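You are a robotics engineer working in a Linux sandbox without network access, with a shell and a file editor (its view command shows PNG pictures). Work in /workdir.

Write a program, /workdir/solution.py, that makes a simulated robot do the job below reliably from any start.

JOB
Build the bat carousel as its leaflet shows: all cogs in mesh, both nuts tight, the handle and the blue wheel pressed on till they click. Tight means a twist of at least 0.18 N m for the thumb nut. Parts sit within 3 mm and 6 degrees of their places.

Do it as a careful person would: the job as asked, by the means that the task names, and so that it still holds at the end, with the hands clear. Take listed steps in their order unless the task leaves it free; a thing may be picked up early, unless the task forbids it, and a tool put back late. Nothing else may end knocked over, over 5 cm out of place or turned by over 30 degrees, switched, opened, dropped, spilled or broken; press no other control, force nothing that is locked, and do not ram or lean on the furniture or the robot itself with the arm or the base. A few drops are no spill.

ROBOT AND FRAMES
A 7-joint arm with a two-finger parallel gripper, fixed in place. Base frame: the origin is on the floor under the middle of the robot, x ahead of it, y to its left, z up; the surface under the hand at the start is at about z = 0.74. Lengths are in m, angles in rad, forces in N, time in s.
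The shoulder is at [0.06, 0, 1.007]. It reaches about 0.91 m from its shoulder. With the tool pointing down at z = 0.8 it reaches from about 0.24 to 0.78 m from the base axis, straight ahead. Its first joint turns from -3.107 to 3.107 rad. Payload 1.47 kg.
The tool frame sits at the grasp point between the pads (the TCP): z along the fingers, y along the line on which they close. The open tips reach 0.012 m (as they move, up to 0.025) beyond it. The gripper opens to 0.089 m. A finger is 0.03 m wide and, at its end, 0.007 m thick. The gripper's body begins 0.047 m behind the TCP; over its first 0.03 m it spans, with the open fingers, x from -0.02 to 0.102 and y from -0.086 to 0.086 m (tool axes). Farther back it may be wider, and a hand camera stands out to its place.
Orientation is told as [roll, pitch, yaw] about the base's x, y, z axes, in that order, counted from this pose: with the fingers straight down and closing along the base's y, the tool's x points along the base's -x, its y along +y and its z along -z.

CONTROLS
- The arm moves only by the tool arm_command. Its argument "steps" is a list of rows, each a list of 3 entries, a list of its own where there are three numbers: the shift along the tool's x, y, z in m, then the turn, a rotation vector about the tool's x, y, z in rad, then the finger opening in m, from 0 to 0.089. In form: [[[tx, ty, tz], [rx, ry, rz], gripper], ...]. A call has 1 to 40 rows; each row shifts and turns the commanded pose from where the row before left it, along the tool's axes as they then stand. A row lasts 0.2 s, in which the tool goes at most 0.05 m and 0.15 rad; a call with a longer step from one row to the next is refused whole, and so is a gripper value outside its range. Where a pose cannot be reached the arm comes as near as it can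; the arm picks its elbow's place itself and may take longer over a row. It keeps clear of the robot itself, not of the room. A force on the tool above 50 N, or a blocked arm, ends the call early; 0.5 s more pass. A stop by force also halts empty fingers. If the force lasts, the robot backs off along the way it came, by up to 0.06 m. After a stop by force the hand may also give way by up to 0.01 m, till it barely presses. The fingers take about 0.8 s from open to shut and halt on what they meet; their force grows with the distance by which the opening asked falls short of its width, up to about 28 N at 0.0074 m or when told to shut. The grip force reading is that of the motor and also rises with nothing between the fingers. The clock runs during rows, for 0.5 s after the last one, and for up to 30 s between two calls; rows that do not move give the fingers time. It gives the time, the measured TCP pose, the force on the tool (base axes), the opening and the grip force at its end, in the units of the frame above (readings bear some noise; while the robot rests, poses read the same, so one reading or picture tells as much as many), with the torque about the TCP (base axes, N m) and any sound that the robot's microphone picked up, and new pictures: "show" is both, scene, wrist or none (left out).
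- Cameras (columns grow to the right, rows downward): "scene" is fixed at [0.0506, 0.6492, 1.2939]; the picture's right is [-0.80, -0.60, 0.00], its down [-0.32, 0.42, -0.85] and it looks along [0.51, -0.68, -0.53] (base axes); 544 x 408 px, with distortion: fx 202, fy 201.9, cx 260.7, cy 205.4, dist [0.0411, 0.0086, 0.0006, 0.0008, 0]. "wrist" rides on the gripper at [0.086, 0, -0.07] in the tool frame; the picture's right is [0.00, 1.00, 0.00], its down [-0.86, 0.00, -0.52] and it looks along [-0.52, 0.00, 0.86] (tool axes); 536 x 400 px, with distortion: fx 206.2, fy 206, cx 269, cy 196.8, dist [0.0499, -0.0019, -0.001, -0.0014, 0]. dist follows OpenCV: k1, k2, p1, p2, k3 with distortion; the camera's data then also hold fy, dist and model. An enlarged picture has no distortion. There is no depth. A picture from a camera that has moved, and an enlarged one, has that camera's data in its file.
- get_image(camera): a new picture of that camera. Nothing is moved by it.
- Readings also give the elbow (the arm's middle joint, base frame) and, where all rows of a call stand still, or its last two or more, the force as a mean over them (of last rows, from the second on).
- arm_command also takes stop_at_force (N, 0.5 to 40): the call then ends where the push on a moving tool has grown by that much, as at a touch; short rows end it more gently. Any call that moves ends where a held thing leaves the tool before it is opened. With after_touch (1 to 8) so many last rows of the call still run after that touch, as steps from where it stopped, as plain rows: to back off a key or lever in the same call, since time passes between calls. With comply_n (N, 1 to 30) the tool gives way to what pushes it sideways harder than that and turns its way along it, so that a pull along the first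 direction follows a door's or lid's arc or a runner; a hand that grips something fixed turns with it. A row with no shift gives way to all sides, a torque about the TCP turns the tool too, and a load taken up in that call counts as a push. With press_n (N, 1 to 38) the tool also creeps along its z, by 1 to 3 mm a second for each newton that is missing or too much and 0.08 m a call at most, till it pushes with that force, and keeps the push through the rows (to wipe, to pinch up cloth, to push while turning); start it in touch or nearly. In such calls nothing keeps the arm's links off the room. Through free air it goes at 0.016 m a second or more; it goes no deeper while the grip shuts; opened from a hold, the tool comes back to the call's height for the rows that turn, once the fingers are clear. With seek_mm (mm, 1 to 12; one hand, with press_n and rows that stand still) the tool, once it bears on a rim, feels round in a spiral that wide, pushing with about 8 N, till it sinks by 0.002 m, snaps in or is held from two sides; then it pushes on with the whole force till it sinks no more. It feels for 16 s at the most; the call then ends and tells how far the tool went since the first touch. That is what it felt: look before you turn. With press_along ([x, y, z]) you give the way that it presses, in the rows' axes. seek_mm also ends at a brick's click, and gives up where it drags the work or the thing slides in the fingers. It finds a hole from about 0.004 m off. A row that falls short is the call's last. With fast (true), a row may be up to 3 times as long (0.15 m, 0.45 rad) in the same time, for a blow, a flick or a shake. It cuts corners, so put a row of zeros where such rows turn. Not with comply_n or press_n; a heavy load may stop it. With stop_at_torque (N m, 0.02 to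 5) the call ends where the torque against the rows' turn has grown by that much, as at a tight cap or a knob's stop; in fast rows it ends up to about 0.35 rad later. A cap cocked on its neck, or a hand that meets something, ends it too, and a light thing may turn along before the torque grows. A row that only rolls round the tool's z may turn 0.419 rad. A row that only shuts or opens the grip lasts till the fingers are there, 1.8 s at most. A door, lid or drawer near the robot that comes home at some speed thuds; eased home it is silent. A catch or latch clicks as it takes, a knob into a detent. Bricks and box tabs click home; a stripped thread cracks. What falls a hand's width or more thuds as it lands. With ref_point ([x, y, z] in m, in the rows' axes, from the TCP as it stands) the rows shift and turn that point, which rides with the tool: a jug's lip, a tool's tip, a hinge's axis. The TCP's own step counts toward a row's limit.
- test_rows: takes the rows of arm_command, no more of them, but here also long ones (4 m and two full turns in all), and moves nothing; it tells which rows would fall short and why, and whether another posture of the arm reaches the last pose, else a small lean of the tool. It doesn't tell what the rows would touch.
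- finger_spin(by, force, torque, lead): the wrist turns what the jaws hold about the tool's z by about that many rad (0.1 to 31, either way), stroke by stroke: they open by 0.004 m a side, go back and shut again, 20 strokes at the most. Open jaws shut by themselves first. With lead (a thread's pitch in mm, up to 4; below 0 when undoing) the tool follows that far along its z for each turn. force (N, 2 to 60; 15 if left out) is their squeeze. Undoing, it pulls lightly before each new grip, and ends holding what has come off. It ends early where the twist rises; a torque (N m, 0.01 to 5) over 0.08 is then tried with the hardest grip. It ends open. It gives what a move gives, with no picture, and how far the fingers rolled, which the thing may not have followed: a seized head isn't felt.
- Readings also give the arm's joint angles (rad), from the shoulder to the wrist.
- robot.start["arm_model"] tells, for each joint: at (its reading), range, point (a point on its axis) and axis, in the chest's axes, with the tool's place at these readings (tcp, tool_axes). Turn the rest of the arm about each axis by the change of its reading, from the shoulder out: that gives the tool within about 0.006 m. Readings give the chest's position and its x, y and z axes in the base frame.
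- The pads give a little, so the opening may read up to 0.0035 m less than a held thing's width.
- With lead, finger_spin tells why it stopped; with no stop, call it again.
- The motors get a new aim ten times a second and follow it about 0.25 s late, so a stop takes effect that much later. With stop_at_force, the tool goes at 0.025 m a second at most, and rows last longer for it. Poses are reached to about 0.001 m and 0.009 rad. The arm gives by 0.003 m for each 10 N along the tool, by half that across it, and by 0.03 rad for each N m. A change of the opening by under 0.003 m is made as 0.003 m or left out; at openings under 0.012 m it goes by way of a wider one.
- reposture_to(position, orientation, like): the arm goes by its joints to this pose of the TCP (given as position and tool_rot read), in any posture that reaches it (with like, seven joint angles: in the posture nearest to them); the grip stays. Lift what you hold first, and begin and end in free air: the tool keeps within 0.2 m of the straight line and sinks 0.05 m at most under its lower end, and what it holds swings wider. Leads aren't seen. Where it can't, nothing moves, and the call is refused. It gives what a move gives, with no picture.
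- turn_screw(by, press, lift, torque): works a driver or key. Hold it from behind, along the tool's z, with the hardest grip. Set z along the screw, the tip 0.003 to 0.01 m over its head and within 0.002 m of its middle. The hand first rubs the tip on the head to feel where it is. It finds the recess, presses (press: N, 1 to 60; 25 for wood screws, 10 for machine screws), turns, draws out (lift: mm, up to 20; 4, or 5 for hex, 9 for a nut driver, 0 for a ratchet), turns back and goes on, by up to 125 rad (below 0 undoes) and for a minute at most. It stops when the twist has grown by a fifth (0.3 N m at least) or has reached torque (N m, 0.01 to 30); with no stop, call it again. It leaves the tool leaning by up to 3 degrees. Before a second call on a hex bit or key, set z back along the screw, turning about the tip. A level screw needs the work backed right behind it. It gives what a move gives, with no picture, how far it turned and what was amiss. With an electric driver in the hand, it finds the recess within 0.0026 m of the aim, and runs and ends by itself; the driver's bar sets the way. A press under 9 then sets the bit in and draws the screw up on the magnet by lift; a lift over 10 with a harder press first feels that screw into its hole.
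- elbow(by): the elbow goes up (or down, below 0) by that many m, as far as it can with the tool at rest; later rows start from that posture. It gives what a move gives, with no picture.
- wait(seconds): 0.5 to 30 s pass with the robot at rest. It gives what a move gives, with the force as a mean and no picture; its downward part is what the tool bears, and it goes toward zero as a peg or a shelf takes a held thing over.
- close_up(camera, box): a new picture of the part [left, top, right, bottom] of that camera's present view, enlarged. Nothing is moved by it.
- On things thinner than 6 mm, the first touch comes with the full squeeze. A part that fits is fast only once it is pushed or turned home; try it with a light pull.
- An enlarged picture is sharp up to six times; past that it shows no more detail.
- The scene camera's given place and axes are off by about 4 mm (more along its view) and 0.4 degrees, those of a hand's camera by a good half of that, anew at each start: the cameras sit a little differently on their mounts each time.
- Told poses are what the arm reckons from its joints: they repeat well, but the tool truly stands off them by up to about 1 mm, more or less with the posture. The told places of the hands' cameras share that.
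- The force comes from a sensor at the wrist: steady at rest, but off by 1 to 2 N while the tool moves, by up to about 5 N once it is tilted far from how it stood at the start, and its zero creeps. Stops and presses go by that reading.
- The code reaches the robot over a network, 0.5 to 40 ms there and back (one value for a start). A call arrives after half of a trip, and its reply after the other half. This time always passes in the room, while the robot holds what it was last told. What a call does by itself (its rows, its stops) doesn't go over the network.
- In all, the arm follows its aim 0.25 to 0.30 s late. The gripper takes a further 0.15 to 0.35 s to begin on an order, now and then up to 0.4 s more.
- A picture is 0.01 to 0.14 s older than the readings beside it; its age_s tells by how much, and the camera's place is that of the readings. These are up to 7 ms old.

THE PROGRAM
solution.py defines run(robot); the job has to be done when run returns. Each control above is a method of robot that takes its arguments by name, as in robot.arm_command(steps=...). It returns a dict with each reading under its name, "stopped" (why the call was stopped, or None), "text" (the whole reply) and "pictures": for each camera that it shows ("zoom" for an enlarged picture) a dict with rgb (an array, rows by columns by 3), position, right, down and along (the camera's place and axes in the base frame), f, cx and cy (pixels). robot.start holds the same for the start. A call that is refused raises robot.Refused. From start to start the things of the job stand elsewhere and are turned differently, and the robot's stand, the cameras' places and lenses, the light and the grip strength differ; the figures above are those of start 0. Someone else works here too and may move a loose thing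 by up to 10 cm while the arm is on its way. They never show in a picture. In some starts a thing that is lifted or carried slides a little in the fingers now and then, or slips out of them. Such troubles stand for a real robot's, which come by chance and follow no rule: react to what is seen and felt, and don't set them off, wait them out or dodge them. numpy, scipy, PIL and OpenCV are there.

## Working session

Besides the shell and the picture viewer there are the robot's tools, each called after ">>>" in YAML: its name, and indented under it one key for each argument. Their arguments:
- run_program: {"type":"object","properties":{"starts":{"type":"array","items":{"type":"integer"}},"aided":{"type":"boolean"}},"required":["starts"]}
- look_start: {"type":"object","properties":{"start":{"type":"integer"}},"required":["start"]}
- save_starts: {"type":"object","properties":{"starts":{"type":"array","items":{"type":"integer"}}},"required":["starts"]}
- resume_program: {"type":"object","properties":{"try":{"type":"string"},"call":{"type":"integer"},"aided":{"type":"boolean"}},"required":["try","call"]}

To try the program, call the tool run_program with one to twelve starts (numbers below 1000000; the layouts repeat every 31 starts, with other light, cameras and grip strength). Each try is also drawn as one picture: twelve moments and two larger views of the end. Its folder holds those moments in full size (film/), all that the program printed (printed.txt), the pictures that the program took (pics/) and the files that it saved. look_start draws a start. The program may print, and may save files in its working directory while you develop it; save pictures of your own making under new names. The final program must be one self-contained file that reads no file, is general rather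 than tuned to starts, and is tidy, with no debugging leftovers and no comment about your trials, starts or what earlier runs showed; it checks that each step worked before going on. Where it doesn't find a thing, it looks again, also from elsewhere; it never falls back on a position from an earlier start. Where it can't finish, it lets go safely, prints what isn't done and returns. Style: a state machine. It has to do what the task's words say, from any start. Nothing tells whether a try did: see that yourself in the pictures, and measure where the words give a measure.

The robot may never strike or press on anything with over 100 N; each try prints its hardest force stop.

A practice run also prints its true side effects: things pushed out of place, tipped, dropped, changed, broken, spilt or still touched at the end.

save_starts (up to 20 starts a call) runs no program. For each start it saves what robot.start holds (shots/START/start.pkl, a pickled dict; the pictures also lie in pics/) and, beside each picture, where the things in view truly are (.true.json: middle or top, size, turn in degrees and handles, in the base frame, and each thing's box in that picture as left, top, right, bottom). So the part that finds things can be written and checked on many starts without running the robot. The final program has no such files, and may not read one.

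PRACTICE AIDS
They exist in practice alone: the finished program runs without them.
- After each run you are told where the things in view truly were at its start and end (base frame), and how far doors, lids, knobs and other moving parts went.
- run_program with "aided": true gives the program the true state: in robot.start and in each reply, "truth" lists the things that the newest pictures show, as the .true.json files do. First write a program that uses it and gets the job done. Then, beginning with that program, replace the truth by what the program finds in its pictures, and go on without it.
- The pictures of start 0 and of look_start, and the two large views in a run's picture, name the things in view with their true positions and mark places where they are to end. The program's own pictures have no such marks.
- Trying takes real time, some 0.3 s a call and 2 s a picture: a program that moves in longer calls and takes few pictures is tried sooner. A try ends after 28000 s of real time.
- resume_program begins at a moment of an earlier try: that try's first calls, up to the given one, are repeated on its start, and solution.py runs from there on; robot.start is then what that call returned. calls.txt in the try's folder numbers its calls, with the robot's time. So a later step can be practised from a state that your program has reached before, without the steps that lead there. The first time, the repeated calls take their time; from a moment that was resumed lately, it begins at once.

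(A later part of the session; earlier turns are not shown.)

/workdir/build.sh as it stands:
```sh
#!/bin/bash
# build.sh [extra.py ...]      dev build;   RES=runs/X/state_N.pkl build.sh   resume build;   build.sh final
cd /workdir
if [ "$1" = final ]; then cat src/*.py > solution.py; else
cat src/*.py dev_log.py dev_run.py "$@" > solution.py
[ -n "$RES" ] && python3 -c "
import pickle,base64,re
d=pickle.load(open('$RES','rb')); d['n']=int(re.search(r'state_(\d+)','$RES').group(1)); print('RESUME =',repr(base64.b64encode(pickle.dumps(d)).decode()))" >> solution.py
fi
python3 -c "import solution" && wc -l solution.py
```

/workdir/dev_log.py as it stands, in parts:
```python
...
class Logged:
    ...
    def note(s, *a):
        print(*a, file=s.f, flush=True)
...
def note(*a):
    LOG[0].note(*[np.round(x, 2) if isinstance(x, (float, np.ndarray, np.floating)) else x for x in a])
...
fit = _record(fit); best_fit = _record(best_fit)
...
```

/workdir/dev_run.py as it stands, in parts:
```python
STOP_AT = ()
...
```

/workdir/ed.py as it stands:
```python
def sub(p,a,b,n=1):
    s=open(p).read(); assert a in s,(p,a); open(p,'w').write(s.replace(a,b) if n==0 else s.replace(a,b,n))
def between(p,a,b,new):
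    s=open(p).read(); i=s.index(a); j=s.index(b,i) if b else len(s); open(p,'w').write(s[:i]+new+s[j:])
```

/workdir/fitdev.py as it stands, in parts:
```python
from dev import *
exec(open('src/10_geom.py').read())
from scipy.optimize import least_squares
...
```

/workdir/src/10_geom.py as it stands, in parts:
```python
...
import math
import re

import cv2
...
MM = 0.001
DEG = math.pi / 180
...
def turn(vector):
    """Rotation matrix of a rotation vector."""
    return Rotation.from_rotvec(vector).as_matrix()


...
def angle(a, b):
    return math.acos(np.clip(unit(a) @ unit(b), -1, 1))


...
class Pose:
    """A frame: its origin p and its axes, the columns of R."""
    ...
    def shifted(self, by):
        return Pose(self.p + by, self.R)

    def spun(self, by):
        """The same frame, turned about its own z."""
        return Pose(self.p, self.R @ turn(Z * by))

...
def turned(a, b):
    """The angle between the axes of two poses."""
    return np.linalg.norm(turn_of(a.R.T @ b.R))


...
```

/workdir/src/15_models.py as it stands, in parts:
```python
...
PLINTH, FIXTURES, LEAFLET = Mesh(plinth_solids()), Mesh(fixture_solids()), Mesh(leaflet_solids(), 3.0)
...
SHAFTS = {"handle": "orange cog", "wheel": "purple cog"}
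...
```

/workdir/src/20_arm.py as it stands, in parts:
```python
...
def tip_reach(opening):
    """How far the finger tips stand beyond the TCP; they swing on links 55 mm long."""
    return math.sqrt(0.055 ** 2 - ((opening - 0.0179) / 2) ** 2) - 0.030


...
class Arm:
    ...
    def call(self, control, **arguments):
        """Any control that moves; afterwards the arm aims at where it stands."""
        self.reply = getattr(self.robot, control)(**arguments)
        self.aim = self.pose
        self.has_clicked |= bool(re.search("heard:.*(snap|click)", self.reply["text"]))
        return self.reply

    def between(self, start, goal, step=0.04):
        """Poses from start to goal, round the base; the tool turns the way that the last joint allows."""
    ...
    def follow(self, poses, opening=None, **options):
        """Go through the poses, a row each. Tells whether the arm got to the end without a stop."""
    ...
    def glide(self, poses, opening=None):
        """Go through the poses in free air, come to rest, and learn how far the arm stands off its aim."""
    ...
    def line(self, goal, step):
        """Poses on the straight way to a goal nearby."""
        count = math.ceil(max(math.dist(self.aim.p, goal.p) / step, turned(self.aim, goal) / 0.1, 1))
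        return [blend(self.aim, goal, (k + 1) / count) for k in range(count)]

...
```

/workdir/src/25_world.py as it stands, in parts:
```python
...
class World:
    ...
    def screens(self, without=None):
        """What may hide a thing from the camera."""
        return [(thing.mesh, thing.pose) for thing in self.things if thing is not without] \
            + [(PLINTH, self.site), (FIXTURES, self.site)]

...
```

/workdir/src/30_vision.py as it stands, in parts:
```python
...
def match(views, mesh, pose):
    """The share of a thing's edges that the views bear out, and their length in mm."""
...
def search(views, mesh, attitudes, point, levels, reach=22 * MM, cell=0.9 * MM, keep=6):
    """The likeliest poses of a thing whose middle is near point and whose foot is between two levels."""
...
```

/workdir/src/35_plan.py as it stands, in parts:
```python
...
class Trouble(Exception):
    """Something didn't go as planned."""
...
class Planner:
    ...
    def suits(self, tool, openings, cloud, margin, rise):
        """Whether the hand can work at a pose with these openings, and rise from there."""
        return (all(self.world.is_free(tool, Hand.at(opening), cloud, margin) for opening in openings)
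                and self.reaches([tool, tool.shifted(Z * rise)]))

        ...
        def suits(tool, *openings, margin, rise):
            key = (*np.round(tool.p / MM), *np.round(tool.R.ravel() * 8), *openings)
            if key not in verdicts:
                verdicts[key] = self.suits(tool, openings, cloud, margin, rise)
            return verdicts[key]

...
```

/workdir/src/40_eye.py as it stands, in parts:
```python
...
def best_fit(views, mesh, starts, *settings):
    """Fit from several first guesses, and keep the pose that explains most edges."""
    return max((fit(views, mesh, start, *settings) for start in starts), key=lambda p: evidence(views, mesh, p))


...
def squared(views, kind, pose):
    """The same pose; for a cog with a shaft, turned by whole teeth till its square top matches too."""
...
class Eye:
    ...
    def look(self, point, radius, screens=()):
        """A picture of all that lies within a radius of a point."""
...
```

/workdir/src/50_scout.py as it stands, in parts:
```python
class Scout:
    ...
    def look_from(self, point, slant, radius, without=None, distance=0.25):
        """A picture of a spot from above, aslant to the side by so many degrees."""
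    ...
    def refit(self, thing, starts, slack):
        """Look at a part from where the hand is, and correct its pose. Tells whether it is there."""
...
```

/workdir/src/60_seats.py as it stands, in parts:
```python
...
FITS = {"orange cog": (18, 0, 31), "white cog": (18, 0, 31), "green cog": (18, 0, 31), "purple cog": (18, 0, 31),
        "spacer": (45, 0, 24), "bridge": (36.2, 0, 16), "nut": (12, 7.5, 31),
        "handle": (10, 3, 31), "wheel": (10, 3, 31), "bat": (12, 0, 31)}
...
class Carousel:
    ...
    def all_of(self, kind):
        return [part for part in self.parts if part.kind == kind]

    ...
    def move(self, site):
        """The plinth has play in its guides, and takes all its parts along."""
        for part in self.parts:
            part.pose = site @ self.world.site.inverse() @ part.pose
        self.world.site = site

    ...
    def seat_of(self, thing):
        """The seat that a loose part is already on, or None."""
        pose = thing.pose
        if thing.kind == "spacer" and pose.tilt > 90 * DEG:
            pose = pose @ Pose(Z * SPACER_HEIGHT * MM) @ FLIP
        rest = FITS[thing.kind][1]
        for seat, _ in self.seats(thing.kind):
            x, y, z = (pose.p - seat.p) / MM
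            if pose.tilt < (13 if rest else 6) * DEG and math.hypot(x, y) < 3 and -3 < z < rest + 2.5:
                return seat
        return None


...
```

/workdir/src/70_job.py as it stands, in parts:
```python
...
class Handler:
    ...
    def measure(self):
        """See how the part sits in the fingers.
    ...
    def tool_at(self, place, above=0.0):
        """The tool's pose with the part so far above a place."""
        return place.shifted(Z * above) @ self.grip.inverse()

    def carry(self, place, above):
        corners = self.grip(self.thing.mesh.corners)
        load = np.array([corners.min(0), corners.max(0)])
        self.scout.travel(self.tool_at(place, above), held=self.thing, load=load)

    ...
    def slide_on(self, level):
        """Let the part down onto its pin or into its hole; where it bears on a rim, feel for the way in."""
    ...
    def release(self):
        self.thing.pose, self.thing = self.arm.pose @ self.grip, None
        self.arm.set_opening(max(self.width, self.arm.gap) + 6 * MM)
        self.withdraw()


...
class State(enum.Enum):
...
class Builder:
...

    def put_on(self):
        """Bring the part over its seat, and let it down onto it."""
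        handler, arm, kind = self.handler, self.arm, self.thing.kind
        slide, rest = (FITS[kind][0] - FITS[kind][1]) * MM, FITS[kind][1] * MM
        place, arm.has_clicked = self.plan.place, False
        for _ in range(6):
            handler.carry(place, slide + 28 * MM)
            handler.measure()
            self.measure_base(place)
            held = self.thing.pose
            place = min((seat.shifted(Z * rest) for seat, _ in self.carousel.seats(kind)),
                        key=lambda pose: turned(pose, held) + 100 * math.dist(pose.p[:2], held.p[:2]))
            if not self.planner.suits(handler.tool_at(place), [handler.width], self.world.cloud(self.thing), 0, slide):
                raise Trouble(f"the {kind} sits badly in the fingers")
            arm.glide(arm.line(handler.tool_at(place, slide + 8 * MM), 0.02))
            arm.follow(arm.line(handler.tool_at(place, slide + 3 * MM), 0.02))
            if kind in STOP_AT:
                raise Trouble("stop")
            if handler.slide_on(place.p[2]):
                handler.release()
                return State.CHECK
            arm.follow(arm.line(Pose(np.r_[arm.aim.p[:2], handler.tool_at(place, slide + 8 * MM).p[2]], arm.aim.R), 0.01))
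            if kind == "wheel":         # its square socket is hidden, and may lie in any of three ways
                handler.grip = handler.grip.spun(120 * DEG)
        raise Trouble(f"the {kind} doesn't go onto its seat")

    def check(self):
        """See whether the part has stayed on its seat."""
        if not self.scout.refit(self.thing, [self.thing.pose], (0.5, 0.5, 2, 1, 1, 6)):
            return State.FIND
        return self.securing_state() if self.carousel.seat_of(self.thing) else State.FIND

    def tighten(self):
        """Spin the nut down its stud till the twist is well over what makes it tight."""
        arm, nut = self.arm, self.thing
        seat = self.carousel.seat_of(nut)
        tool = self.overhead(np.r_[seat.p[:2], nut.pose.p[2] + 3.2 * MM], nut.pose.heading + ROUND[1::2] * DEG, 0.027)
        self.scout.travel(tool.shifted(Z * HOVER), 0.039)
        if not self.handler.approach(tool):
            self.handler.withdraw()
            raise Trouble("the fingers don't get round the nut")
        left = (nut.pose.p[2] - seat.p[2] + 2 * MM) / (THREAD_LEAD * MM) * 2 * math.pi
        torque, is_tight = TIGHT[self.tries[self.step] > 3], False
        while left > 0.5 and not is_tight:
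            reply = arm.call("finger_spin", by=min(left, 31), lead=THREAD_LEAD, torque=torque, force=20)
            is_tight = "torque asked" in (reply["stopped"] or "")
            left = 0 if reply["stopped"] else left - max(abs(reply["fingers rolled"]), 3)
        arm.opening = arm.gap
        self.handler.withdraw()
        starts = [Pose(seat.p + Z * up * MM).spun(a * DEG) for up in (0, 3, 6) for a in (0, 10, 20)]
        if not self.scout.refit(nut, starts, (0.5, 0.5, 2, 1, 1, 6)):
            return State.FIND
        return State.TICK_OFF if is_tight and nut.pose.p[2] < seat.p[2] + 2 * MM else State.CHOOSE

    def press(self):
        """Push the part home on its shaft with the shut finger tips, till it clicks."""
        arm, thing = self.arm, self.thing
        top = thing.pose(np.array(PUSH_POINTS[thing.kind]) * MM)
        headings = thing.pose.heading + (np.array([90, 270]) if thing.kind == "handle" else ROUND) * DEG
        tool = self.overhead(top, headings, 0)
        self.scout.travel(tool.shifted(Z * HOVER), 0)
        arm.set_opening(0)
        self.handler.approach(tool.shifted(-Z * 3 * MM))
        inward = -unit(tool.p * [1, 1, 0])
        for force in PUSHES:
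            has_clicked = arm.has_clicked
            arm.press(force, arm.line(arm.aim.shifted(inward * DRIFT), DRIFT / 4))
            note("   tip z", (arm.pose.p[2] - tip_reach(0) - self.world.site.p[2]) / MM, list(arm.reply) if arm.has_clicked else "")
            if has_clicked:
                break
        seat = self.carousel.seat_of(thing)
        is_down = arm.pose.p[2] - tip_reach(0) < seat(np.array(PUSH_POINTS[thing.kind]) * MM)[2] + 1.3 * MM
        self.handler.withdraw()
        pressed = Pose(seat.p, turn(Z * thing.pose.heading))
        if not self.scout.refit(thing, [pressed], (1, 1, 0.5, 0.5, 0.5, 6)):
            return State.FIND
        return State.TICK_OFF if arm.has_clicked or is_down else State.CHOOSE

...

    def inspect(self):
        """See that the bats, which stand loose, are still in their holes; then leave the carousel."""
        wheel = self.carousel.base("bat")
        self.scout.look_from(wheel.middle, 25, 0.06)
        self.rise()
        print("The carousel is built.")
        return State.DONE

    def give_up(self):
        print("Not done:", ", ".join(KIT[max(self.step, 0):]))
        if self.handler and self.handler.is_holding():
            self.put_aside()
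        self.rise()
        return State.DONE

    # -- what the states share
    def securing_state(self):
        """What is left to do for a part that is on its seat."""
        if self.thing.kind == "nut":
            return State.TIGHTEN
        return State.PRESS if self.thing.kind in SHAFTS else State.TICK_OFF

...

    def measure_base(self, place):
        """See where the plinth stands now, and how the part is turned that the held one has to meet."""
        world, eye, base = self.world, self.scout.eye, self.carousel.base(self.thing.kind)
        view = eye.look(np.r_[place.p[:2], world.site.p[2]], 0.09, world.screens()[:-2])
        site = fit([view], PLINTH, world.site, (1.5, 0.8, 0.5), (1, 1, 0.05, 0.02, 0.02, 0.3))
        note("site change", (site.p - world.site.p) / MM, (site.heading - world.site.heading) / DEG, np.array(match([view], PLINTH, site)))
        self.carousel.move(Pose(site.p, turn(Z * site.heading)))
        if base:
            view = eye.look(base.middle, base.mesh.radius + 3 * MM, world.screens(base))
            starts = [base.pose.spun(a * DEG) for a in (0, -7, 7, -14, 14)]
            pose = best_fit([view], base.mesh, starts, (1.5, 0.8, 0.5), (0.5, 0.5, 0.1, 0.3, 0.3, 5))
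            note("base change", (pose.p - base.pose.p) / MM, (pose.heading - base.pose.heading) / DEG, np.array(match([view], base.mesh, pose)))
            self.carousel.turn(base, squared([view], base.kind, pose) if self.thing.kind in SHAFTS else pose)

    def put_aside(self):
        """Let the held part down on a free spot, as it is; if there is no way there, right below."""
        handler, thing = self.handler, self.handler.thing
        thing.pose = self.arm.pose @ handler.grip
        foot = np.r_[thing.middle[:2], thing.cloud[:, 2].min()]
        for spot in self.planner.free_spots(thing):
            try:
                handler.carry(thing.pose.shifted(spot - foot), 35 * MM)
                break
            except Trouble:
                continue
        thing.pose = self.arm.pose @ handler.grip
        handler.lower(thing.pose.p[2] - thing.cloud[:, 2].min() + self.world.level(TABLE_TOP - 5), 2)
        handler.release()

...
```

View /workdir/runs/023_start0/film.png

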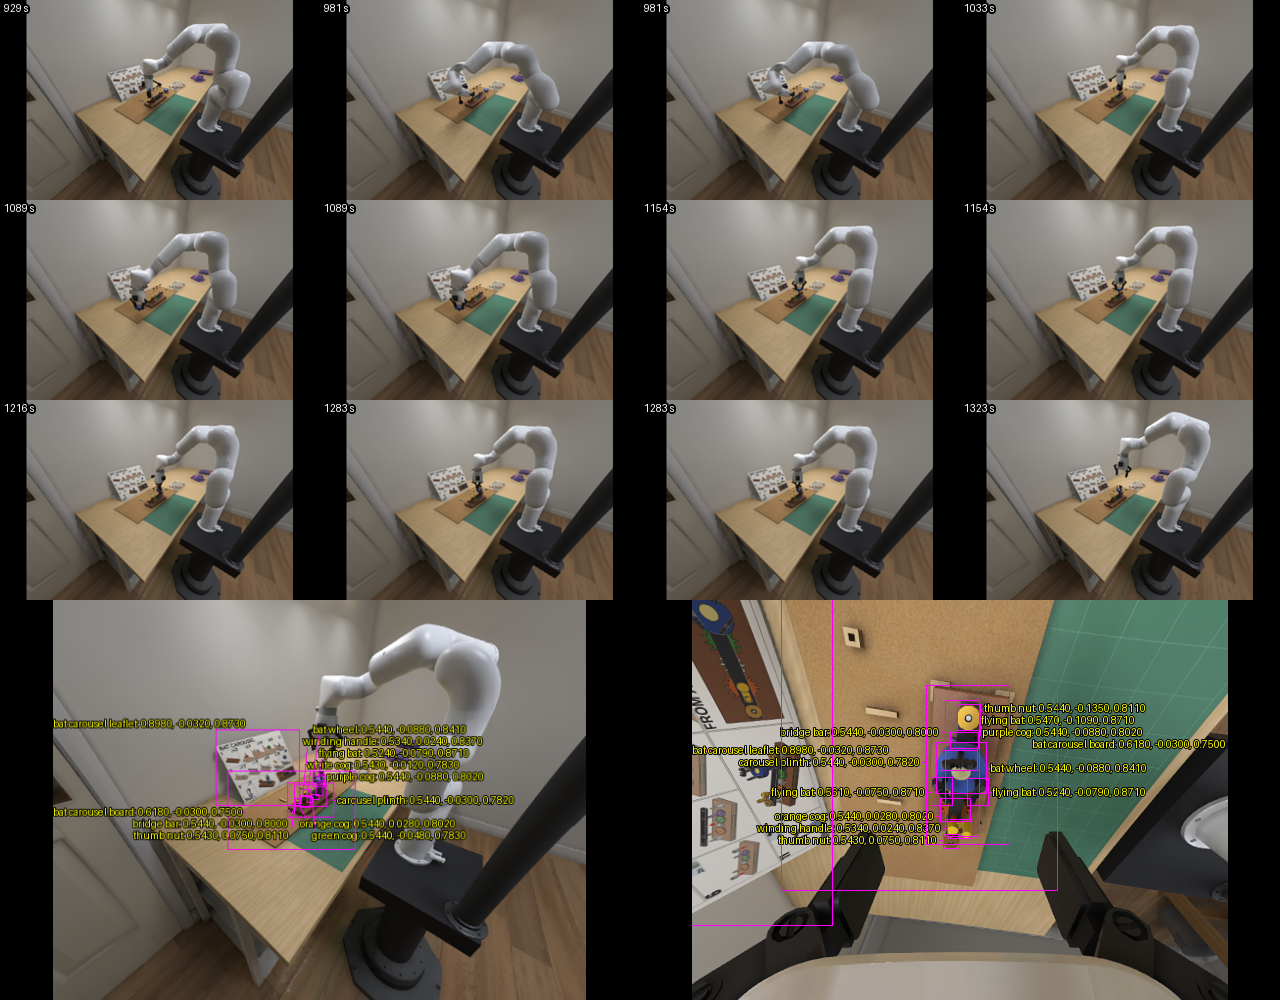

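```bash
cd /workdir && cat > e1.py <<'EOF'
from ed import *
between('src/70_job.py', '    def put_on(self):', '    def tighten(self):', '''    def put_on(self):
        """Bring the part over its seat, and let it down onto it."""
        handler, arm, plan, kind = self.handler, self.arm, self.plan, self.thing.kind
        slide, arm.has_clicked = (FITS[kind][0] - FITS[kind][1]) * MM, False
        for _ in range(6):
            handler.carry(plan.place, slide + 28 * MM)
            handler.measure()
            self.measure_site(plan.place)
            self.measure_base(kind)
            plan.place = self.nearest_seat(slide)
            arm.glide(arm.line(handler.tool_at(plan.place, slide + 8 * MM), 0.02))
            arm.follow(arm.line(handler.tool_at(plan.place, slide + 3 * MM), 0.02))
            if kind in STOP_AT:
                raise Trouble("stop")
            if handler.slide_on(plan.place.p[2]):
                handler.release()
                return State.CHECK
            rise = handler.tool_at(plan.place, slide + 8 * MM).p[2] - arm.aim.p[2]
            arm.follow(arm.line(arm.aim.shifted(Z * rise), 0.01))
            if kind == "wheel":         # its square socket is hidden, and may lie in any of three ways
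                handler.grip = handler.grip.spun(120 * DEG)
                plan.place = self.nearest_seat(slide)
        raise Trouble(f"the {kind} doesn't go onto its seat")

    def check(self):
        """See whether the part has stayed on its seat."""
        if self.thing.kind == "bat":
            self.measure_base("bat")
        if not self.scout.refit(self.thing, [self.thing.pose, self.plan.place], (0.7, 0.7, 2, 1, 1, 6)):
            return State.FIND
        return self.securing_state() if self.carousel.seat_of(self.thing) else State.FIND

''')
between('src/70_job.py', '    def measure_base(self, place):', '    def put_aside', '''    def nearest_seat(self, slide):
        """Of the ways in which the held part may sit on its seat, the one that the hand gets to most easily."""
        handler, kind = self.handler, self.thing.kind
        held, cloud = self.arm.pose @ handler.grip, self.world.cloud(self.thing)
        seats = [seat.shifted(Z * FITS[kind][1] * MM) for seat, _ in self.carousel.seats(kind)]
        for seat in sorted(seats, key=lambda pose: turned(pose, held)):
            if (math.dist(seat.p[:2], self.plan.place.p[:2]) < 15 * MM and angle(seat.axis, held.axis) < 40 * DEG
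                    and self.planner.suits(handler.tool_at(seat), [handler.width], cloud, 0, slide + 30 * MM)):
                return seat
        raise Trouble(f"the {kind} sits badly in the fingers")

    def measure_site(self, place):
        """See where the plinth stands now."""
        world = self.world
        view = self.scout.eye.look(np.r_[place.p[:2], world.site.p[2]], 0.09, world.screens()[:-2])
        site = fit([view], PLINTH, world.site, (1.5, 0.8, 0.5), (1, 1, 0.05, 0.02, 0.02, 0.3))
        note("site change", (site.p - world.site.p) / MM, (site.heading - world.site.heading) / DEG, np.array(match([view], PLINTH, site)))
        self.carousel.move(Pose(site.p, turn(Z * site.heading)))

    def measure_base(self, kind):
        """See how the part is turned that one of this kind has to meet."""
        base = self.carousel.base(kind)
        if base:
            view = self.scout.eye.look(base.middle, base.mesh.radius + 3 * MM, self.world.screens(base))
            starts = [base.pose.spun(a * DEG) for a in (0, -7, 7, -14, 14)]
            pose = best_fit([view], base.mesh, starts, (1.5, 0.8, 0.5), (0.5, 0.5, 0.1, 0.3, 0.3, 5))
            note("base change", (pose.p - base.pose.p) / MM, (pose.heading - base.pose.heading) / DEG, np.array(match([view], base.mesh, pose)))
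            self.carousel.turn(base, squared([view], base.kind, pose) if kind in SHAFTS else pose)

''')
between('src/70_job.py', '    def inspect(self):', '    def give_up', '''    def inspect(self):
        """See that the bats, which stand loose, are still in their holes; then leave the carousel."""
        self.scout.look_from(self.carousel.base("bat").middle + Z * 0.02, 15, 0.06)
        self.measure_base("bat")
        for self.thing in self.carousel.all_of("bat"):
            self.carousel.parts.remove(self.thing)
            is_there = self.scout.refit(self.thing, [self.thing.pose], (0.7, 0.7, 0.5, 1, 1, 6))
            if not (is_there and self.carousel.seat_of(self.thing)):
                return State.FIND
            self.carousel.parts.append(self.thing)
        self.rise()
        print("The carousel is built.")
        return State.DONE

''')
sub('src/60_seats.py', '''            if pose.tilt < (13 if rest else 6) * DEG and math.hypot(x, y) < 3 and -3 < z < rest + 2.5:
                return seat
''', '''            is_square = turned(pose, seat) < 5 * DEG if thing.kind == "bat" else pose.tilt < (13 if rest else 6) * DEG
            if is_square and math.hypot(x, y) < 3 and -3 < z < rest + 2.5:
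                return seat
''')
sub('src/70_job.py', '''            note("   tip z", (arm.pose.p[2] - tip_reach(0) - self.world.site.p[2]) / MM, list(arm.reply) if arm.has_clicked else "")
''', '''            note("   tip z", (arm.pose.p[2] - tip_reach(0) - self.world.site.p[2]) / MM)
''')
sub('src/20_arm.py', '''bool(re.search("heard:.*(snap|click)", self.reply["text"]))''', '''any(sound in str(self.reply.get("heard")) for sound in ("snap", "click"))''')
sub('src/10_geom.py', 'import re\n', '')
EOF
python3 e1.py && ./build.sh; grep -h "finger_spin" runs/019*/log.txt | cut -c1-330 | head -3
```

```text
2025 solution.py
   #251 finger_spin {by: 31, lead: 1.25, torque: 0.26, force: 20} -> [0.5436, -0.1351, 0.8361] F [-1.4, -0.4, -0.3] gap 0.0391 j [-0.8  0.8  3.1] fingers rolled: 19.024 | strokes: 7
   #252 finger_spin {by: 31, lead: 1.25, torque: 0.26, force: 20} -> [0.5438, -0.1348, 0.8336] F [-1.5, -0.4, -0.2] gap 0.0391 j [-0.9  0.8  3.1] fingers rolled: 15.708 | strokes: 6
   #253 finger_spin {by: 31, lead: 1.25, torque: 0.26, force: 20} -> [0.5442, -0.1346, 0.8325] F [-1.6, -0.7, -0.5] gap 0.0391 j [-0.7  0.8  2.4] fingers rolled: 2.583 | strokes: 3 | stopped: the twist at the wrist rose to the torque asked for
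```

>>> run_program:
  starts: [1,2,3,4,5,6,7,8,9,10,11,12]
  aided: true

```text
start 1: the program ran to its end; ended at 1598 s after 621 calls; force stops 0; side effects: none; picture: runs/024_start1/film.png
truly, at the start (base frame, m): orange cog middle [0.755, 0.397, 0.779], turned -137.0 degrees; white cog middle [0.402, 0.135, 0.751], turned 93.0 degrees; green cog middle [0.527, 0.412, 0.757], turned 172.0 degrees; purple cog middle [0.721, 0.094, 0.779], turned 147.0 degrees; spacer pillar middle [0.673, 0.355, 0.761], turned -46.0 degrees; spacer pillar middle [0.587, 0.229, 0.761], turned -139.0 degrees; bridge bar middle [0.668, 0.07, 0.763], turned -90.0 degrees; flying bat middle [0.693, -0.09, 0.772], turned -90.0 degrees; flying bat middle [0.693, -0.156, 0.772], turned -90.0 degrees; flying bat middle [0.693, -0.222, 0.772], turned -90.0 degrees; thumb nut middle [0.458, -0.075, 0.75], turned 100.0 degrees; thumb nut middle [0.474, -0.151, 0.756], turned 42.0 degrees; winding handle middle [0.725, 0.018, 0.757], turned -17.0 degrees; bat wheel middle [0.598, -0.21, 0.768], turned -90.0 degrees; carousel plinth middle [0.543, 0.07, 0.782], turned -90.0 degrees; bat carousel board middle [0.618, 0.07, 0.75], turned -90.0 degrees
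truly, at the end (base frame, m): orange cog middle [0.544, 0.128, 0.802], turned -86.0 degrees; white cog middle [0.543, 0.089, 0.783], turned 105.0 degrees; green cog middle [0.543, 0.053, 0.783], turned 118.0 degrees; purple cog middle [0.543, 0.013, 0.802], turned 133.0 degrees; spacer pillar middle [0.543, -0.034, 0.783], turned 122.0 degrees; bridge bar middle [0.543, 0.071, 0.8], turned -90.0 degrees; flying bat middle [0.549, 0.034, 0.871], turned -17.0 degrees; flying bat middle [0.421, 0.35, 0.743], turned 60.0 degrees; flying bat middle [0.558, -0.002, 0.871], turned 43.0 degrees; thumb nut middle [0.543, -0.034, 0.811], turned -143.0 degrees; winding handle middle [0.533, 0.128, 0.837], turned 4.0 degrees; bat wheel middle [0.543, 0.013, 0.841], turned -137.0 degrees; carousel plinth middle [0.543, 0.071, 0.782], turned -90.0 degrees; bat carousel board middle [0.618, 0.07, 0.75], turned -90.0 degrees
put_on: the bat doesn't go onto its seat
Not done: bat
parts 13 cpu 83

start 2: the program ran to its end; ended at 2070 s after 800 calls; force stops 0; side effects: none; picture: runs/024_start2/film.png
truly, at the start (base frame, m): orange cog middle [0.666, 0.399, 0.779], turned -30.0 degrees; white cog middle [0.471, 0.268, 0.76], turned 164.0 degrees; green cog middle [0.518, 0.383, 0.76], turned -28.0 degrees; purple cog middle [0.739, -0.024, 0.779], turned 71.0 degrees; spacer pillar middle [0.722, 0.338, 0.761], turned -70.0 degrees; spacer pillar middle [0.669, 0.283, 0.761], turned 31.0 degrees; bridge bar middle [0.668, 0.07, 0.763], turned -90.0 degrees; flying bat middle [0.693, -0.09, 0.772], turned -90.0 degrees; flying bat middle [0.693, -0.156, 0.772], turned -90.0 degrees; flying bat middle [0.693, -0.222, 0.772], turned -90.0 degrees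; thumb nut middle [0.425, -0.028, 0.747], turned 120.0 degrees; thumb nut middle [0.338, -0.003, 0.747], turned -106.0 degrees; winding handle middle [0.607, -0.089, 0.757], turned -96.0 degrees; bat wheel middle [0.598, -0.21, 0.768], turned -90.0 degrees; tea towel middle [0.548, -0.403, 0.76], its own corners [[0.541, -0.535, 0.741], [0.607, -0.421, 0.742], [0.491, -0.298, 0.741], [0.521, -0.487, 0.759]], 23% lying open; carousel plinth middle [0.543, 0.07, 0.782], turned -90.0 degrees
truly, at the end (base frame, m): orange cog middle [0.544, 0.127, 0.802], turned -89.0 degrees; white cog middle [0.543, 0.088, 0.783], turned 70.0 degrees; green cog middle [0.544, 0.052, 0.783], turned 18.0 degrees; purple cog middle [0.543, 0.012, 0.802], turned 71.0 degrees; spacer pillar middle [0.543, 0.174, 0.783], turned -23.0 degrees; spacer pillar middle [0.544, -0.035, 0.783], turned -16.0 degrees; bridge bar middle [0.544, 0.069, 0.8], turned -90.0 degrees; flying bat middle [0.539, 0.034, 0.871], turned 12.0 degrees; flying bat middle [0.527, -0.002, 0.871], turned -53.0 degrees; flying bat middle [0.565, 0.005, 0.871], turned 71.0 degrees; thumb nut middle [0.544, -0.035, 0.811], turned 117.0 degrees; thumb nut middle [0.543, 0.175, 0.811], turned -136.0 degrees; winding handle middle [0.533, 0.127, 0.837], turned 1.0 degrees; bat wheel middle [0.543, 0.012, 0.841], turned -109.0 degrees; tea towel middle [0.548, -0.403, 0.76], its own corners [[0.541, -0.535, 0.741], [0.607, -0.421, 0.742], [0.491, -0.298, 0.741], [0.521, -0.487, 0.759]], 23% lying open; bat carousel leaflet middle [0.892, -0.007, 0.873], turned -90.0 degrees
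find: the bat isn't found
find: the bat isn't found
ne 1173, in frame
    picture = self.arm.robot.close_up(camera="wrist", box=[int(side) for side in box])["pictures"]["zoom"]
              ~~~~~~~~~~~~~~~~~~~~~~~^^^^^^^^^^^^^^^^^^^^^^^^^^^^^^^^^^^^^^^^^^^^^^^^^
  File "solution.py", line 1920, in call
    if s.count > MAX_CALLS: raise SystemExit('dev call cap')
                            ^^^^^^^^^^^^^^^^^^^^^^^^^^^^^^^^
SystemExit: dev call cap

parts 13 cpu 147

start 3: the program ran to its end; ended at 1181 s after 445 calls; force stops 0; side effects: none; picture: runs/024_start3/film.png
truly, at the start (base frame, m): orange cog middle [0.645, 0.393, 0.779], turned 44.0 degrees; white cog middle [0.392, 0.025, 0.751], turned 135.0 degrees; green cog middle [0.45, 0.458, 0.751], turned 91.0 degrees; purple cog middle [0.683, 0.24, 0.779], turned 81.0 degrees; spacer pillar middle [0.753, 0.293, 0.761], turned -94.0 degrees; spacer pillar middle [0.747, 0.185, 0.761], turned 96.0 degrees; bridge bar middle [0.668, 0.07, 0.763], turned -90.0 degrees; flying bat middle [0.693, -0.09, 0.772], turned -90.0 degrees; flying bat middle [0.693, -0.156, 0.772], turned -90.0 degrees; flying bat middle [0.693, -0.222, 0.772], turned -90.0 degrees; thumb nut middle [0.313, -0.094, 0.747], turned 34.0 degrees; thumb nut middle [0.499, -0.149, 0.756], turned -147.0 degrees; winding handle middle [0.712, 0.071, 0.757], turned -90.0 degrees; bat wheel middle [0.595, -0.186, 0.768], turned -81.0 degrees; tea towel middle [0.548, -0.403, 0.76], its own corners [[0.541, -0.536, 0.741], [0.607, -0.421, 0.742], [0.491, -0.298, 0.741], [0.52, -0.488, 0.759]], 23% lying open
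truly, at the end (base frame, m): orange cog middle [0.543, 0.127, 0.802], turned -1.0 degrees; white cog middle [0.543, 0.088, 0.783], turned 178.0 degrees; green cog middle [0.543, 0.052, 0.783], turned 145.0 degrees; purple cog middle [0.543, 0.012, 0.802], turned 71.0 degrees; spacer pillar middle [0.544, -0.035, 0.783], turned -10.0 degrees; bridge bar middle [0.543, 0.069, 0.8], turned -90.0 degrees; flying bat middle [0.538, 0.033, 0.871], turned 12.0 degrees; flying bat middle [0.527, -0.002, 0.871], turned -49.0 degrees; flying bat middle [0.563, 0.006, 0.871], turned 72.0 degrees; thumb nut middle [0.543, 0.175, 0.811], turned 41.0 degrees; thumb nut middle [0.543, -0.035, 0.811], turned -153.0 degrees; winding handle middle [0.543, 0.137, 0.837], turned -91.0 degrees; bat wheel middle [0.543, 0.012, 0.841], turned -109.0 degrees; carousel plinth middle [0.543, 0.07, 0.782], turned -90.0 degrees; bat carousel board middle [0.618, 0.07, 0.75], turned -90.0 degrees; bat carousel leaflet middle [0.893, 0.059, 0.873], turned -88.0 degrees
The carousel is built.
parts 14 cpu 75

start 4: the program ran to its end; ended at 1208 s after 458 calls; force stops 0; side effects: none; picture: runs/024_start4/film.png
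truly, at the start (base frame, m): orange cog middle [0.636, 0.309, 0.779], turned -93.0 degrees; white cog middle [0.348, 0.117, 0.751], turned 106.0 degrees; green cog middle [0.414, 0.294, 0.751], turned -41.0 degrees; purple cog middle [0.755, -0.003, 0.779], turned -99.0 degrees; spacer pillar middle [0.688, 0.298, 0.761], turned 71.0 degrees; spacer pillar middle [0.746, 0.176, 0.761], turned -95.0 degrees; bridge bar middle [0.668, 0.02, 0.763], turned -90.0 degrees; flying bat middle [0.693, -0.14, 0.772], turned -90.0 degrees; flying bat middle [0.693, -0.206, 0.772], turned -90.0 degrees; thumb nut middle [0.458, 0.043, 0.749], turned -154.0 degrees; thumb nut middle [0.411, -0.05, 0.747], turned -128.0 degrees; winding handle middle [0.622, -0.193, 0.757], turned -127.0 degrees; bat wheel middle [0.789, -0.296, 0.759], turned -110.0 degrees; carousel plinth middle [0.543, 0.02, 0.782], turned -90.0 degrees; bat carousel board middle [0.618, 0.02, 0.75], turned -90.0 degrees
truly, at the end (base frame, m): orange cog middle [0.544, 0.078, 0.802], turned -90.0 degrees; white cog middle [0.543, 0.038, 0.783], turned 104.0 degrees; green cog middle [0.544, 0.002, 0.783], turned -86.0 degrees; purple cog middle [0.543, -0.037, 0.802], turned -51.0 degrees; spacer pillar middle [0.544, 0.125, 0.783], turned 18.0 degrees; bridge bar middle [0.543, 0.02, 0.8], turned -90.0 degrees; flying bat middle [0.547, -0.058, 0.871], turned 9.0 degrees; flying bat middle [0.56, -0.023, 0.871], turned -51.0 degrees; flying bat middle [0.523, -0.029, 0.871], turned 69.0 degrees; thumb nut middle [0.543, 0.125, 0.811], turned 162.0 degrees; thumb nut middle [0.543, -0.085, 0.811], turned -162.0 degrees; winding handle middle [0.544, 0.088, 0.837], turned -90.0 degrees; bat wheel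 middle [0.543, -0.037, 0.841], turned -51.0 degrees; carousel plinth middle [0.543, 0.02, 0.782], turned -90.0 degrees; bat carousel board middle [0.618, 0.02, 0.75], turned -90.0 degrees; bat carousel leaflet middle [0.895, 0.019, 0.873], turned -90.0 degrees
put_on: the arm was stopped on its way
The carousel is built.
parts 14 cpu 71

start 5: the program ran to its end; ended at 1316 s after 503 calls; force stops 0; side effects: none; picture: runs/024_start5/film.png
truly, at the start (base frame, m): orange cog middle [0.671, 0.285, 0.779], turned -29.0 degrees; white cog middle [0.559, 0.139, 0.76], turned -46.0 degrees; green cog middle [0.478, 0.344, 0.751], turned 156.0 degrees; purple cog middle [0.66, 0.17, 0.779], turned 34.0 degrees; spacer pillar middle [0.761, -0.063, 0.761], turned 19.0 degrees; bridge bar middle [0.668, -0.03, 0.763], turned -90.0 degrees; flying bat middle [0.693, -0.19, 0.772], turned -90.0 degrees; flying bat middle [0.693, -0.256, 0.772], turned -90.0 degrees; flying bat middle [0.693, -0.322, 0.772], turned -90.0 degrees; thumb nut middle [0.424, -0.023, 0.747], turned 10.0 degrees; thumb nut middle [0.417, -0.115, 0.747], turned 124.0 degrees; winding handle middle [0.612, -0.196, 0.757], turned -91.0 degrees; bat wheel middle [0.624, -0.282, 0.768], turned -90.0 degrees; carousel plinth middle [0.543, -0.03, 0.782], turned -90.0 degrees; bat carousel board middle [0.618, -0.03, 0.75], turned -90.0 degrees
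truly, at the end (base frame, m): orange cog middle [0.543, 0.028, 0.802], turned -91.0 degrees; white cog middle [0.542, -0.012, 0.783], turned -110.0 degrees; green cog middle [0.543, -0.048, 0.783], turned 120.0 degrees; purple cog middle [0.542, -0.087, 0.802], turned 11.0 degrees; bridge bar middle [0.542, -0.03, 0.8], turned -90.0 degrees; flying bat middle [0.547, -0.108, 0.871], turned 10.0 degrees; flying bat middle [0.522, -0.08, 0.871], turned 71.0 degrees; flying bat middle [0.559, -0.073, 0.871], turned -48.0 degrees; thumb nut middle [0.543, -0.135, 0.811], turned -7.0 degrees; thumb nut middle [0.542, 0.075, 0.811], turned 135.0 degrees; winding handle middle [0.532, 0.028, 0.837], turned -1.0 degrees; bat wheel middle [0.542, -0.087, 0.841], turned -169.0 degrees; carousel plinth middle [0.542, -0.03, 0.782], turned -90.0 degrees; bat carousel board middle [0.617, -0.03, 0.75], turned -90.0 degrees; bat carousel leaflet middle [0.898, 0.01, 0.873], turned -90.0 degrees
The carousel is built.
parts 14 cpu 84

start 6: the program ran to its end; ended at 1658 s after 638 calls; force stops 1, the hardest at 68 N; side effects: none; picture: runs/024_start6/film.png
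truly, at the start (base frame, m): orange cog middle [0.618, 0.389, 0.779], turned 47.0 degrees; white cog middle [0.366, 0.171, 0.751], turned 9.0 degrees; green cog middle [0.495, 0.412, 0.757], turned -14.0 degrees; purple cog middle [0.691, 0.26, 0.779], turned -41.0 degrees; spacer pillar middle [0.705, 0.397, 0.761], turned -107.0 degrees; spacer pillar middle [0.627, 0.206, 0.761], turned 71.0 degrees; bridge bar middle [0.668, 0.07, 0.763], turned -90.0 degrees; flying bat middle [0.693, -0.09, 0.772], turned -90.0 degrees; flying bat middle [0.693, -0.156, 0.772], turned -90.0 degrees; flying bat middle [0.693, -0.222, 0.772], turned -90.0 degrees; thumb nut middle [0.418, 0.01, 0.747], turned 107.0 degrees; thumb nut middle [0.361, -0.181, 0.747], turned -125.0 degrees; winding handle middle [0.751, 0.073, 0.757], turned -156.0 degrees; bat wheel middle [0.626, -0.201, 0.768], turned 155.0 degrees; carousel plinth middle [0.543, 0.07, 0.782], turned -90.0 degrees; bat carousel board middle [0.618, 0.07, 0.75], turned -90.0 degrees
truly, at the end (base frame, m): flying bat middle [0.418, 0.349, 0.743], turned -121.0 degrees; thumb nut middle [0.543, 0.176, 0.811], turned -113.0 degrees; carousel plinth middle [0.543, 0.071, 0.782], turned -90.0 degrees; bat carousel board middle [0.618, 0.07, 0.75], turned -90.0 degrees
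put_on: the arm was stopped on its way
set_down: the arm was stopped on its way
pick: the fingers missed the bat
set_down: the bat has slipped out
Not done: bat
parts 13 cpu 107

start 7: the program ran to its end; ended at 1261 s after 470 calls; force stops 0; side effects: none; picture: runs/024_start7/film.png
truly, at the start (base frame, m): orange cog middle [0.78, 0.267, 0.777], turned -94.0 degrees; white cog middle [0.39, -0.052, 0.751], turned 57.0 degrees; green cog middle [0.463, 0.311, 0.757], turned 121.0 degrees; purple cog middle [0.735, -0.03, 0.779], turned 36.0 degrees; spacer pillar middle [0.6, 0.264, 0.761], turned -41.0 degrees; spacer pillar middle [0.727, -0.126, 0.761], turned -155.0 degrees; bridge bar middle [0.668, -0.03, 0.763], turned -90.0 degrees; flying bat middle [0.693, -0.19, 0.772], turned -90.0 degrees; flying bat middle [0.693, -0.256, 0.772], turned -90.0 degrees; flying bat middle [0.693, -0.322, 0.772], turned -90.0 degrees; thumb nut middle [0.318, -0.27, 0.747], turned -38.0 degrees; thumb nut middle [0.413, -0.131, 0.747], turned -162.0 degrees; winding handle middle [0.595, -0.188, 0.757], turned -102.0 degrees; bat wheel middle [0.598, -0.31, 0.768], turned -90.0 degrees; carousel plinth middle [0.543, -0.03, 0.782], turned -90.0 degrees; bat carousel board middle [0.618, -0.03, 0.75], turned -90.0 degrees
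truly, at the end (base frame, m): orange cog middle [0.544, 0.027, 0.802], turned -180.0 degrees; white cog middle [0.543, -0.012, 0.783], turned 29.0 degrees; green cog middle [0.544, -0.049, 0.783], turned 99.0 degrees; purple cog middle [0.543, -0.088, 0.802], turned 34.0 degrees; spacer pillar middle [0.544, -0.135, 0.783], turned -94.0 degrees; bridge bar middle [0.543, -0.03, 0.8], turned -90.0 degrees; flying bat middle [0.552, -0.069, 0.871], turned -23.0 degrees; flying bat middle [0.555, -0.105, 0.871], turned -147.0 degrees; flying bat middle [0.522, -0.088, 0.871], turned -85.0 degrees; thumb nut middle [0.543, 0.075, 0.811], turned 14.0 degrees; thumb nut middle [0.544, -0.135, 0.811], turned -171.0 degrees; winding handle middle [0.534, 0.027, 0.837], turned 1.0 degrees; bat wheel middle [0.543, -0.088, 0.841], turned -146.0 degrees; carousel plinth middle [0.544, -0.03, 0.782], turned -90.0 degrees; bat carousel board middle [0.618, -0.03, 0.75], turned -90.0 degrees; bat carousel leaflet middle [0.89, -0.023, 0.873], turned -88.0 degrees
pick: the bat has slipped out
The carousel is built.
parts 14 cpu 79

start 8: the program ran to its end; ended at 2075 s after 781 calls; force stops 0; side effects: none; picture: runs/024_start8/film.png
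truly, at the start (base frame, m): orange cog middle [0.673, 0.332, 0.779], turned 11.0 degrees; white cog middle [0.48, -0.066, 0.751], turned 88.0 degrees; green cog middle [0.403, 0.32, 0.751], turned -136.0 degrees; purple cog middle [0.676, 0.191, 0.779], turned 146.0 degrees; spacer pillar middle [0.816, 0.309, 0.761], turned -121.0 degrees; spacer pillar middle [0.683, -0.097, 0.761], turned 6.0 degrees; bridge bar middle [0.718, 0.02, 0.763], turned -90.0 degrees; flying bat middle [0.743, -0.14, 0.772], turned -90.0 degrees; flying bat middle [0.743, -0.206, 0.772], turned -90.0 degrees; flying bat middle [0.743, -0.272, 0.772], turned -90.0 degrees; thumb nut middle [0.382, 0.001, 0.747], turned -179.0 degrees; thumb nut middle [0.539, -0.253, 0.756], turned -123.0 degrees; winding handle middle [0.761, -0.045, 0.757], turned -67.0 degrees; bat wheel middle [0.648, -0.26, 0.768], turned -90.0 degrees; carousel plinth middle [0.593, 0.02, 0.782], turned -90.0 degrees; bat carousel board middle [0.668, 0.02, 0.75], turned -90.0 degrees
truly, at the end (base frame, m): orange cog middle [0.594, 0.077, 0.802], turned 27.0 degrees; white cog middle [0.593, 0.037, 0.783], turned 23.0 degrees; spacer pillar middle [0.594, 0.124, 0.783], turned -170.0 degrees; bridge bar middle [0.593, 0.02, 0.8], turned 90.0 degrees; flying bat middle [0.467, 0.297, 0.743], turned -121.0 degrees; thumb nut middle [0.593, 0.124, 0.811], turned -164.0 degrees; winding handle middle [0.584, 0.072, 0.837], turned 27.0 degrees; carousel plinth middle [0.593, 0.019, 0.782], turned -90.0 degrees; bat carousel board middle [0.668, 0.02, 0.75], turned -90.0 degrees
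put_on: the arm was stopped on its way
pick: the wheel has slipped out
put_on: the bat doesn't go onto its seat
recover: the bat has slipped out
pick: the fingers missed the bat
pick: the fingers missed the bat
choose: the bat can't be reached
choose: the bat can't be reached
Not done: bat
parts 13 cpu 127

start 9: the program ran to its end; ended at 1170 s after 445 calls; force stops 0; side effects: none; picture: runs/024_start9/film.png
truly, at the start (base frame, m): orange cog middle [0.73, 0.282, 0.779], turned -160.0 degrees; white cog middle [0.398, -0.038, 0.751], turned -71.0 degrees; green cog middle [0.453, 0.282, 0.756], turned 172.0 degrees; purple cog middle [0.709, 0.143, 0.779], turned 156.0 degrees; spacer pillar middle [0.586, 0.231, 0.761], turned -100.0 degrees; spacer pillar middle [0.75, 0.004, 0.761], turned 164.0 degrees; bridge bar middle [0.668, -0.03, 0.763], turned -90.0 degrees; flying bat middle [0.693, -0.19, 0.772], turned -90.0 degrees; flying bat middle [0.693, -0.256, 0.772], turned -90.0 degrees; flying bat middle [0.693, -0.322, 0.772], turned -90.0 degrees; thumb nut middle [0.424, -0.153, 0.747], turned 65.0 degrees; thumb nut middle [0.521, -0.205, 0.756], turned 67.0 degrees; winding handle middle [0.75, -0.164, 0.757], turned -124.0 degrees; bat wheel middle [0.749, -0.358, 0.768], turned -53.0 degrees
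truly, at the end (base frame, m): orange cog middle [0.543, 0.028, 0.802], turned 180.0 degrees; white cog middle [0.543, -0.012, 0.783], turned -36.0 degrees; green cog middle [0.544, -0.048, 0.783], turned 144.0 degrees; purple cog middle [0.543, -0.087, 0.802], turned 129.0 degrees; bridge bar middle [0.543, -0.03, 0.8], turned -90.0 degrees; flying bat middle [0.551, -0.067, 0.871], turned 160.0 degrees; flying bat middle [0.557, -0.104, 0.871], turned 38.0 degrees; flying bat middle [0.522, -0.091, 0.871], turned -81.0 degrees; thumb nut middle [0.544, -0.135, 0.811], turned 42.0 degrees; thumb nut middle [0.543, 0.075, 0.811], turned 112.0 degrees; winding handle middle [0.533, 0.028, 0.837], turned 0.0 degrees; bat wheel middle [0.543, -0.087, 0.841], turned -141.0 degrees; carousel plinth middle [0.543, -0.03, 0.782], turned -90.0 degrees; bat carousel board middle [0.618, -0.03, 0.75], turned -90.0 degrees; bat carousel leaflet middle [0.896, -0.036, 0.873], turned -91.0 degrees
pick: the bat has slipped out
The carousel is built.
parts 14 cpu 74

start 10: the program ran to its end; ended at 1190 s after 463 calls; force stops 0; side effects: none; picture: runs/024_start10/film.png
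truly, at the start (base frame, m): orange cog middle [0.752, 0.291, 0.779], turned 140.0 degrees; white cog middle [0.426, 0.064, 0.751], turned -167.0 degrees; green cog middle [0.489, 0.252, 0.76], turned 35.0 degrees; purple cog middle [0.608, 0.16, 0.779], turned -21.0 degrees; spacer pillar middle [0.631, 0.276, 0.761], turned -69.0 degrees; spacer pillar middle [0.764, 0.055, 0.761], turned 114.0 degrees; bridge bar middle [0.668, -0.03, 0.763], turned -90.0 degrees; flying bat middle [0.693, -0.19, 0.772], turned -90.0 degrees; flying bat middle [0.693, -0.256, 0.772], turned -90.0 degrees; flying bat middle [0.693, -0.322, 0.772], turned -90.0 degrees; thumb nut middle [0.39, -0.062, 0.747], turned -63.0 degrees; thumb nut middle [0.487, -0.329, 0.756], turned 79.0 degrees; winding handle middle [0.726, -0.113, 0.757], turned 131.0 degrees; bat wheel middle [0.595, -0.286, 0.768], turned 101.0 degrees; tea towel middle [0.548, -0.503, 0.76], its own corners [[0.541, -0.636, 0.741], [0.607, -0.521, 0.742], [0.491, -0.398, 0.741], [0.52, -0.588, 0.759]], 23% lying open; carousel plinth middle [0.543, -0.03, 0.782], turned -90.0 degrees
truly, at the end (base frame, m): orange cog middle [0.543, 0.027, 0.802], turned 90.0 degrees; white cog middle [0.543, -0.012, 0.783], turned 145.0 degrees; green cog middle [0.543, -0.048, 0.783], turned 13.0 degrees; purple cog middle [0.543, -0.088, 0.802], turned -47.0 degrees; spacer pillar middle [0.543, -0.135, 0.783], turned -132.0 degrees; spacer pillar middle [0.542, 0.075, 0.783], turned 118.0 degrees; bridge bar middle [0.543, -0.031, 0.8], turned -90.0 degrees; flying bat middle [0.537, -0.066, 0.871], turned 13.0 degrees; flying bat middle [0.526, -0.102, 0.871], turned -46.0 degrees; flying bat middle [0.563, -0.094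, 0.871], turned 74.0 degrees; thumb nut middle [0.543, -0.135, 0.811], turned -76.0 degrees; thumb nut middle [0.543, 0.075, 0.811], turned 110.0 degrees; winding handle middle [0.543, 0.038, 0.837], turned -90.0 degrees; bat wheel middle [0.543, -0.088, 0.841], turned 133.0 degrees; carousel plinth middle [0.543, -0.03, 0.782], turned -90.0 degrees; bat carousel board middle [0.618, -0.03, 0.75], turned -90.0 degrees
The carousel is built.
parts 14 cpu 75

start 11: the program ran to its end; ended at 1392 s after 533 calls; force stops 0; side effects: none; picture: runs/024_start11/film.png
truly, at the start (base frame, m): orange cog middle [0.597, 0.417, 0.776], turned -163.0 degrees; white cog middle [0.34, 0.127, 0.751], turned 125.0 degrees; green cog middle [0.475, 0.345, 0.76], turned -179.0 degrees; purple cog middle [0.722, 0.028, 0.779], turned -140.0 degrees; spacer pillar middle [0.637, 0.335, 0.761], turned -173.0 degrees; spacer pillar middle [0.766, 0.281, 0.761], turned 3.0 degrees; bridge bar middle [0.668, 0.07, 0.763], turned -90.0 degrees; flying bat middle [0.693, -0.09, 0.772], turned -90.0 degrees; flying bat middle [0.693, -0.156, 0.772], turned -90.0 degrees; flying bat middle [0.693, -0.222, 0.772], turned -90.0 degrees; thumb nut middle [0.46, -0.243, 0.751], turned -139.0 degrees; thumb nut middle [0.44, -0.063, 0.747], turned 41.0 degrees; winding handle middle [0.597, -0.083, 0.757], turned -142.0 degrees; bat wheel middle [0.761, -0.247, 0.768], turned -150.0 degrees; carousel plinth middle [0.543, 0.07, 0.782], turned -90.0 degrees; bat carousel board middle [0.618, 0.07, 0.75], turned -90.0 degrees
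truly, at the end (base frame, m): orange cog middle [0.544, 0.127, 0.802], turned 180.0 degrees; white cog middle [0.544, 0.088, 0.783], turned 143.0 degrees; green cog middle [0.543, 0.052, 0.783], turned -89.0 degrees; purple cog middle [0.543, 0.012, 0.802], turned -133.0 degrees; spacer pillar middle [0.544, -0.035, 0.783], turned 124.0 degrees; bridge bar middle [0.544, 0.069, 0.8], turned -90.0 degrees; flying bat middle [0.548, 0.033, 0.871], turned -15.0 degrees; flying bat middle [0.523, 0.005, 0.871], turned -73.0 degrees; flying bat middle [0.559, -0.003, 0.871], turned 47.0 degrees; thumb nut middle [0.544, 0.175, 0.811], turned -167.0 degrees; thumb nut middle [0.543, -0.035, 0.811], turned 27.0 degrees; winding handle middle [0.534, 0.128, 0.837], turned -1.0 degrees; bat wheel middle [0.543, 0.012, 0.841], turned -133.0 degrees; carousel plinth middle [0.544, 0.07, 0.782], turned -90.0 degrees; bat carousel board middle [0.618, 0.07, 0.75], turned -90.0 degrees; bat carousel leaflet middle [0.888, 0.07, 0.873], turned -90.0 degrees
pick: the green cog has slipped out
pick: the spacer isn't seen in the fingers
The carousel is built.
parts 14 cpu 89

start 12: the program ran to its end; ended at 517 s after 221 calls; force stops 0; side effects: none; picture: runs/024_start12/film.png
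truly, at the start (base frame, m): orange cog middle [0.616, 0.332, 0.779], turned 11.0 degrees; white cog middle [0.437, 0.11, 0.751], turned -17.0 degrees; green cog middle [0.528, 0.42, 0.756], turned -2.0 degrees; purple cog middle [0.653, 0.259, 0.779], turned 64.0 degrees; spacer pillar middle [0.75, 0.361, 0.761], turned 81.0 degrees; spacer pillar middle [0.625, -0.046, 0.761], turned 70.0 degrees; bridge bar middle [0.668, 0.07, 0.763], turned -90.0 degrees; flying bat middle [0.693, -0.09, 0.772], turned -90.0 degrees; flying bat middle [0.693, -0.156, 0.772], turned -90.0 degrees; flying bat middle [0.693, -0.222, 0.772], turned -90.0 degrees; thumb nut middle [0.476, -0.145, 0.756], turned 167.0 degrees; thumb nut middle [0.487, -0.208, 0.756], turned -2.0 degrees; winding handle middle [0.737, -0.094, 0.757], turned 118.0 degrees; bat wheel middle [0.74, -0.222, 0.768], turned 3.0 degrees; carousel plinth middle [0.543, 0.07, 0.782], turned -90.0 degrees
truly, at the end (base frame, m): orange cog middle [0.543, 0.128, 0.802], turned 0.0 degrees; white cog middle [0.416, 0.349, 0.751], turned 72.0 degrees; green cog middle [0.528, 0.42, 0.756], turned -2.0 degrees; purple cog middle [0.653, 0.259, 0.779], turned 64.0 degrees; spacer pillar middle [0.75, 0.361, 0.761], turned 81.0 degrees; spacer pillar middle [0.625, -0.046, 0.761], turned 70.0 degrees; bridge bar middle [0.668, 0.07, 0.763], turned -90.0 degrees; flying bat middle [0.693, -0.09, 0.772], turned -90.0 degrees; flying bat middle [0.693, -0.156, 0.772], turned -90.0 degrees; flying bat middle [0.693, -0.222, 0.772], turned -90.0 degrees; thumb nut middle [0.476, -0.145, 0.756], turned 167.0 degrees; thumb nut middle [0.487, -0.208, 0.756], turned -2.0 degrees; winding handle middle [0.737,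 -0.094, 0.757], turned 118.0 degrees; bat wheel middle [0.74, -0.222, 0.768], turned 3.0 degrees; carousel plinth middle [0.543, 0.07, 0.782], turned -90.0 degrees; bat carousel board middle [0.618, 0.07, 0.75], turned -90.0 degrees
put_on: the white cog isn't seen in the fingers
pick: the white cog isn't seen in the fingers
put_on: the white cog isn't seen in the fingers
pick: the white cog isn't seen in the fingers
put_on: the white cog isn't seen in the fingers
Not done: white cog, green cog, purple cog, spacer, spacer, bridge, nut, nut, handle, wheel, bat, bat, bat
parts 1 cpu 47
```

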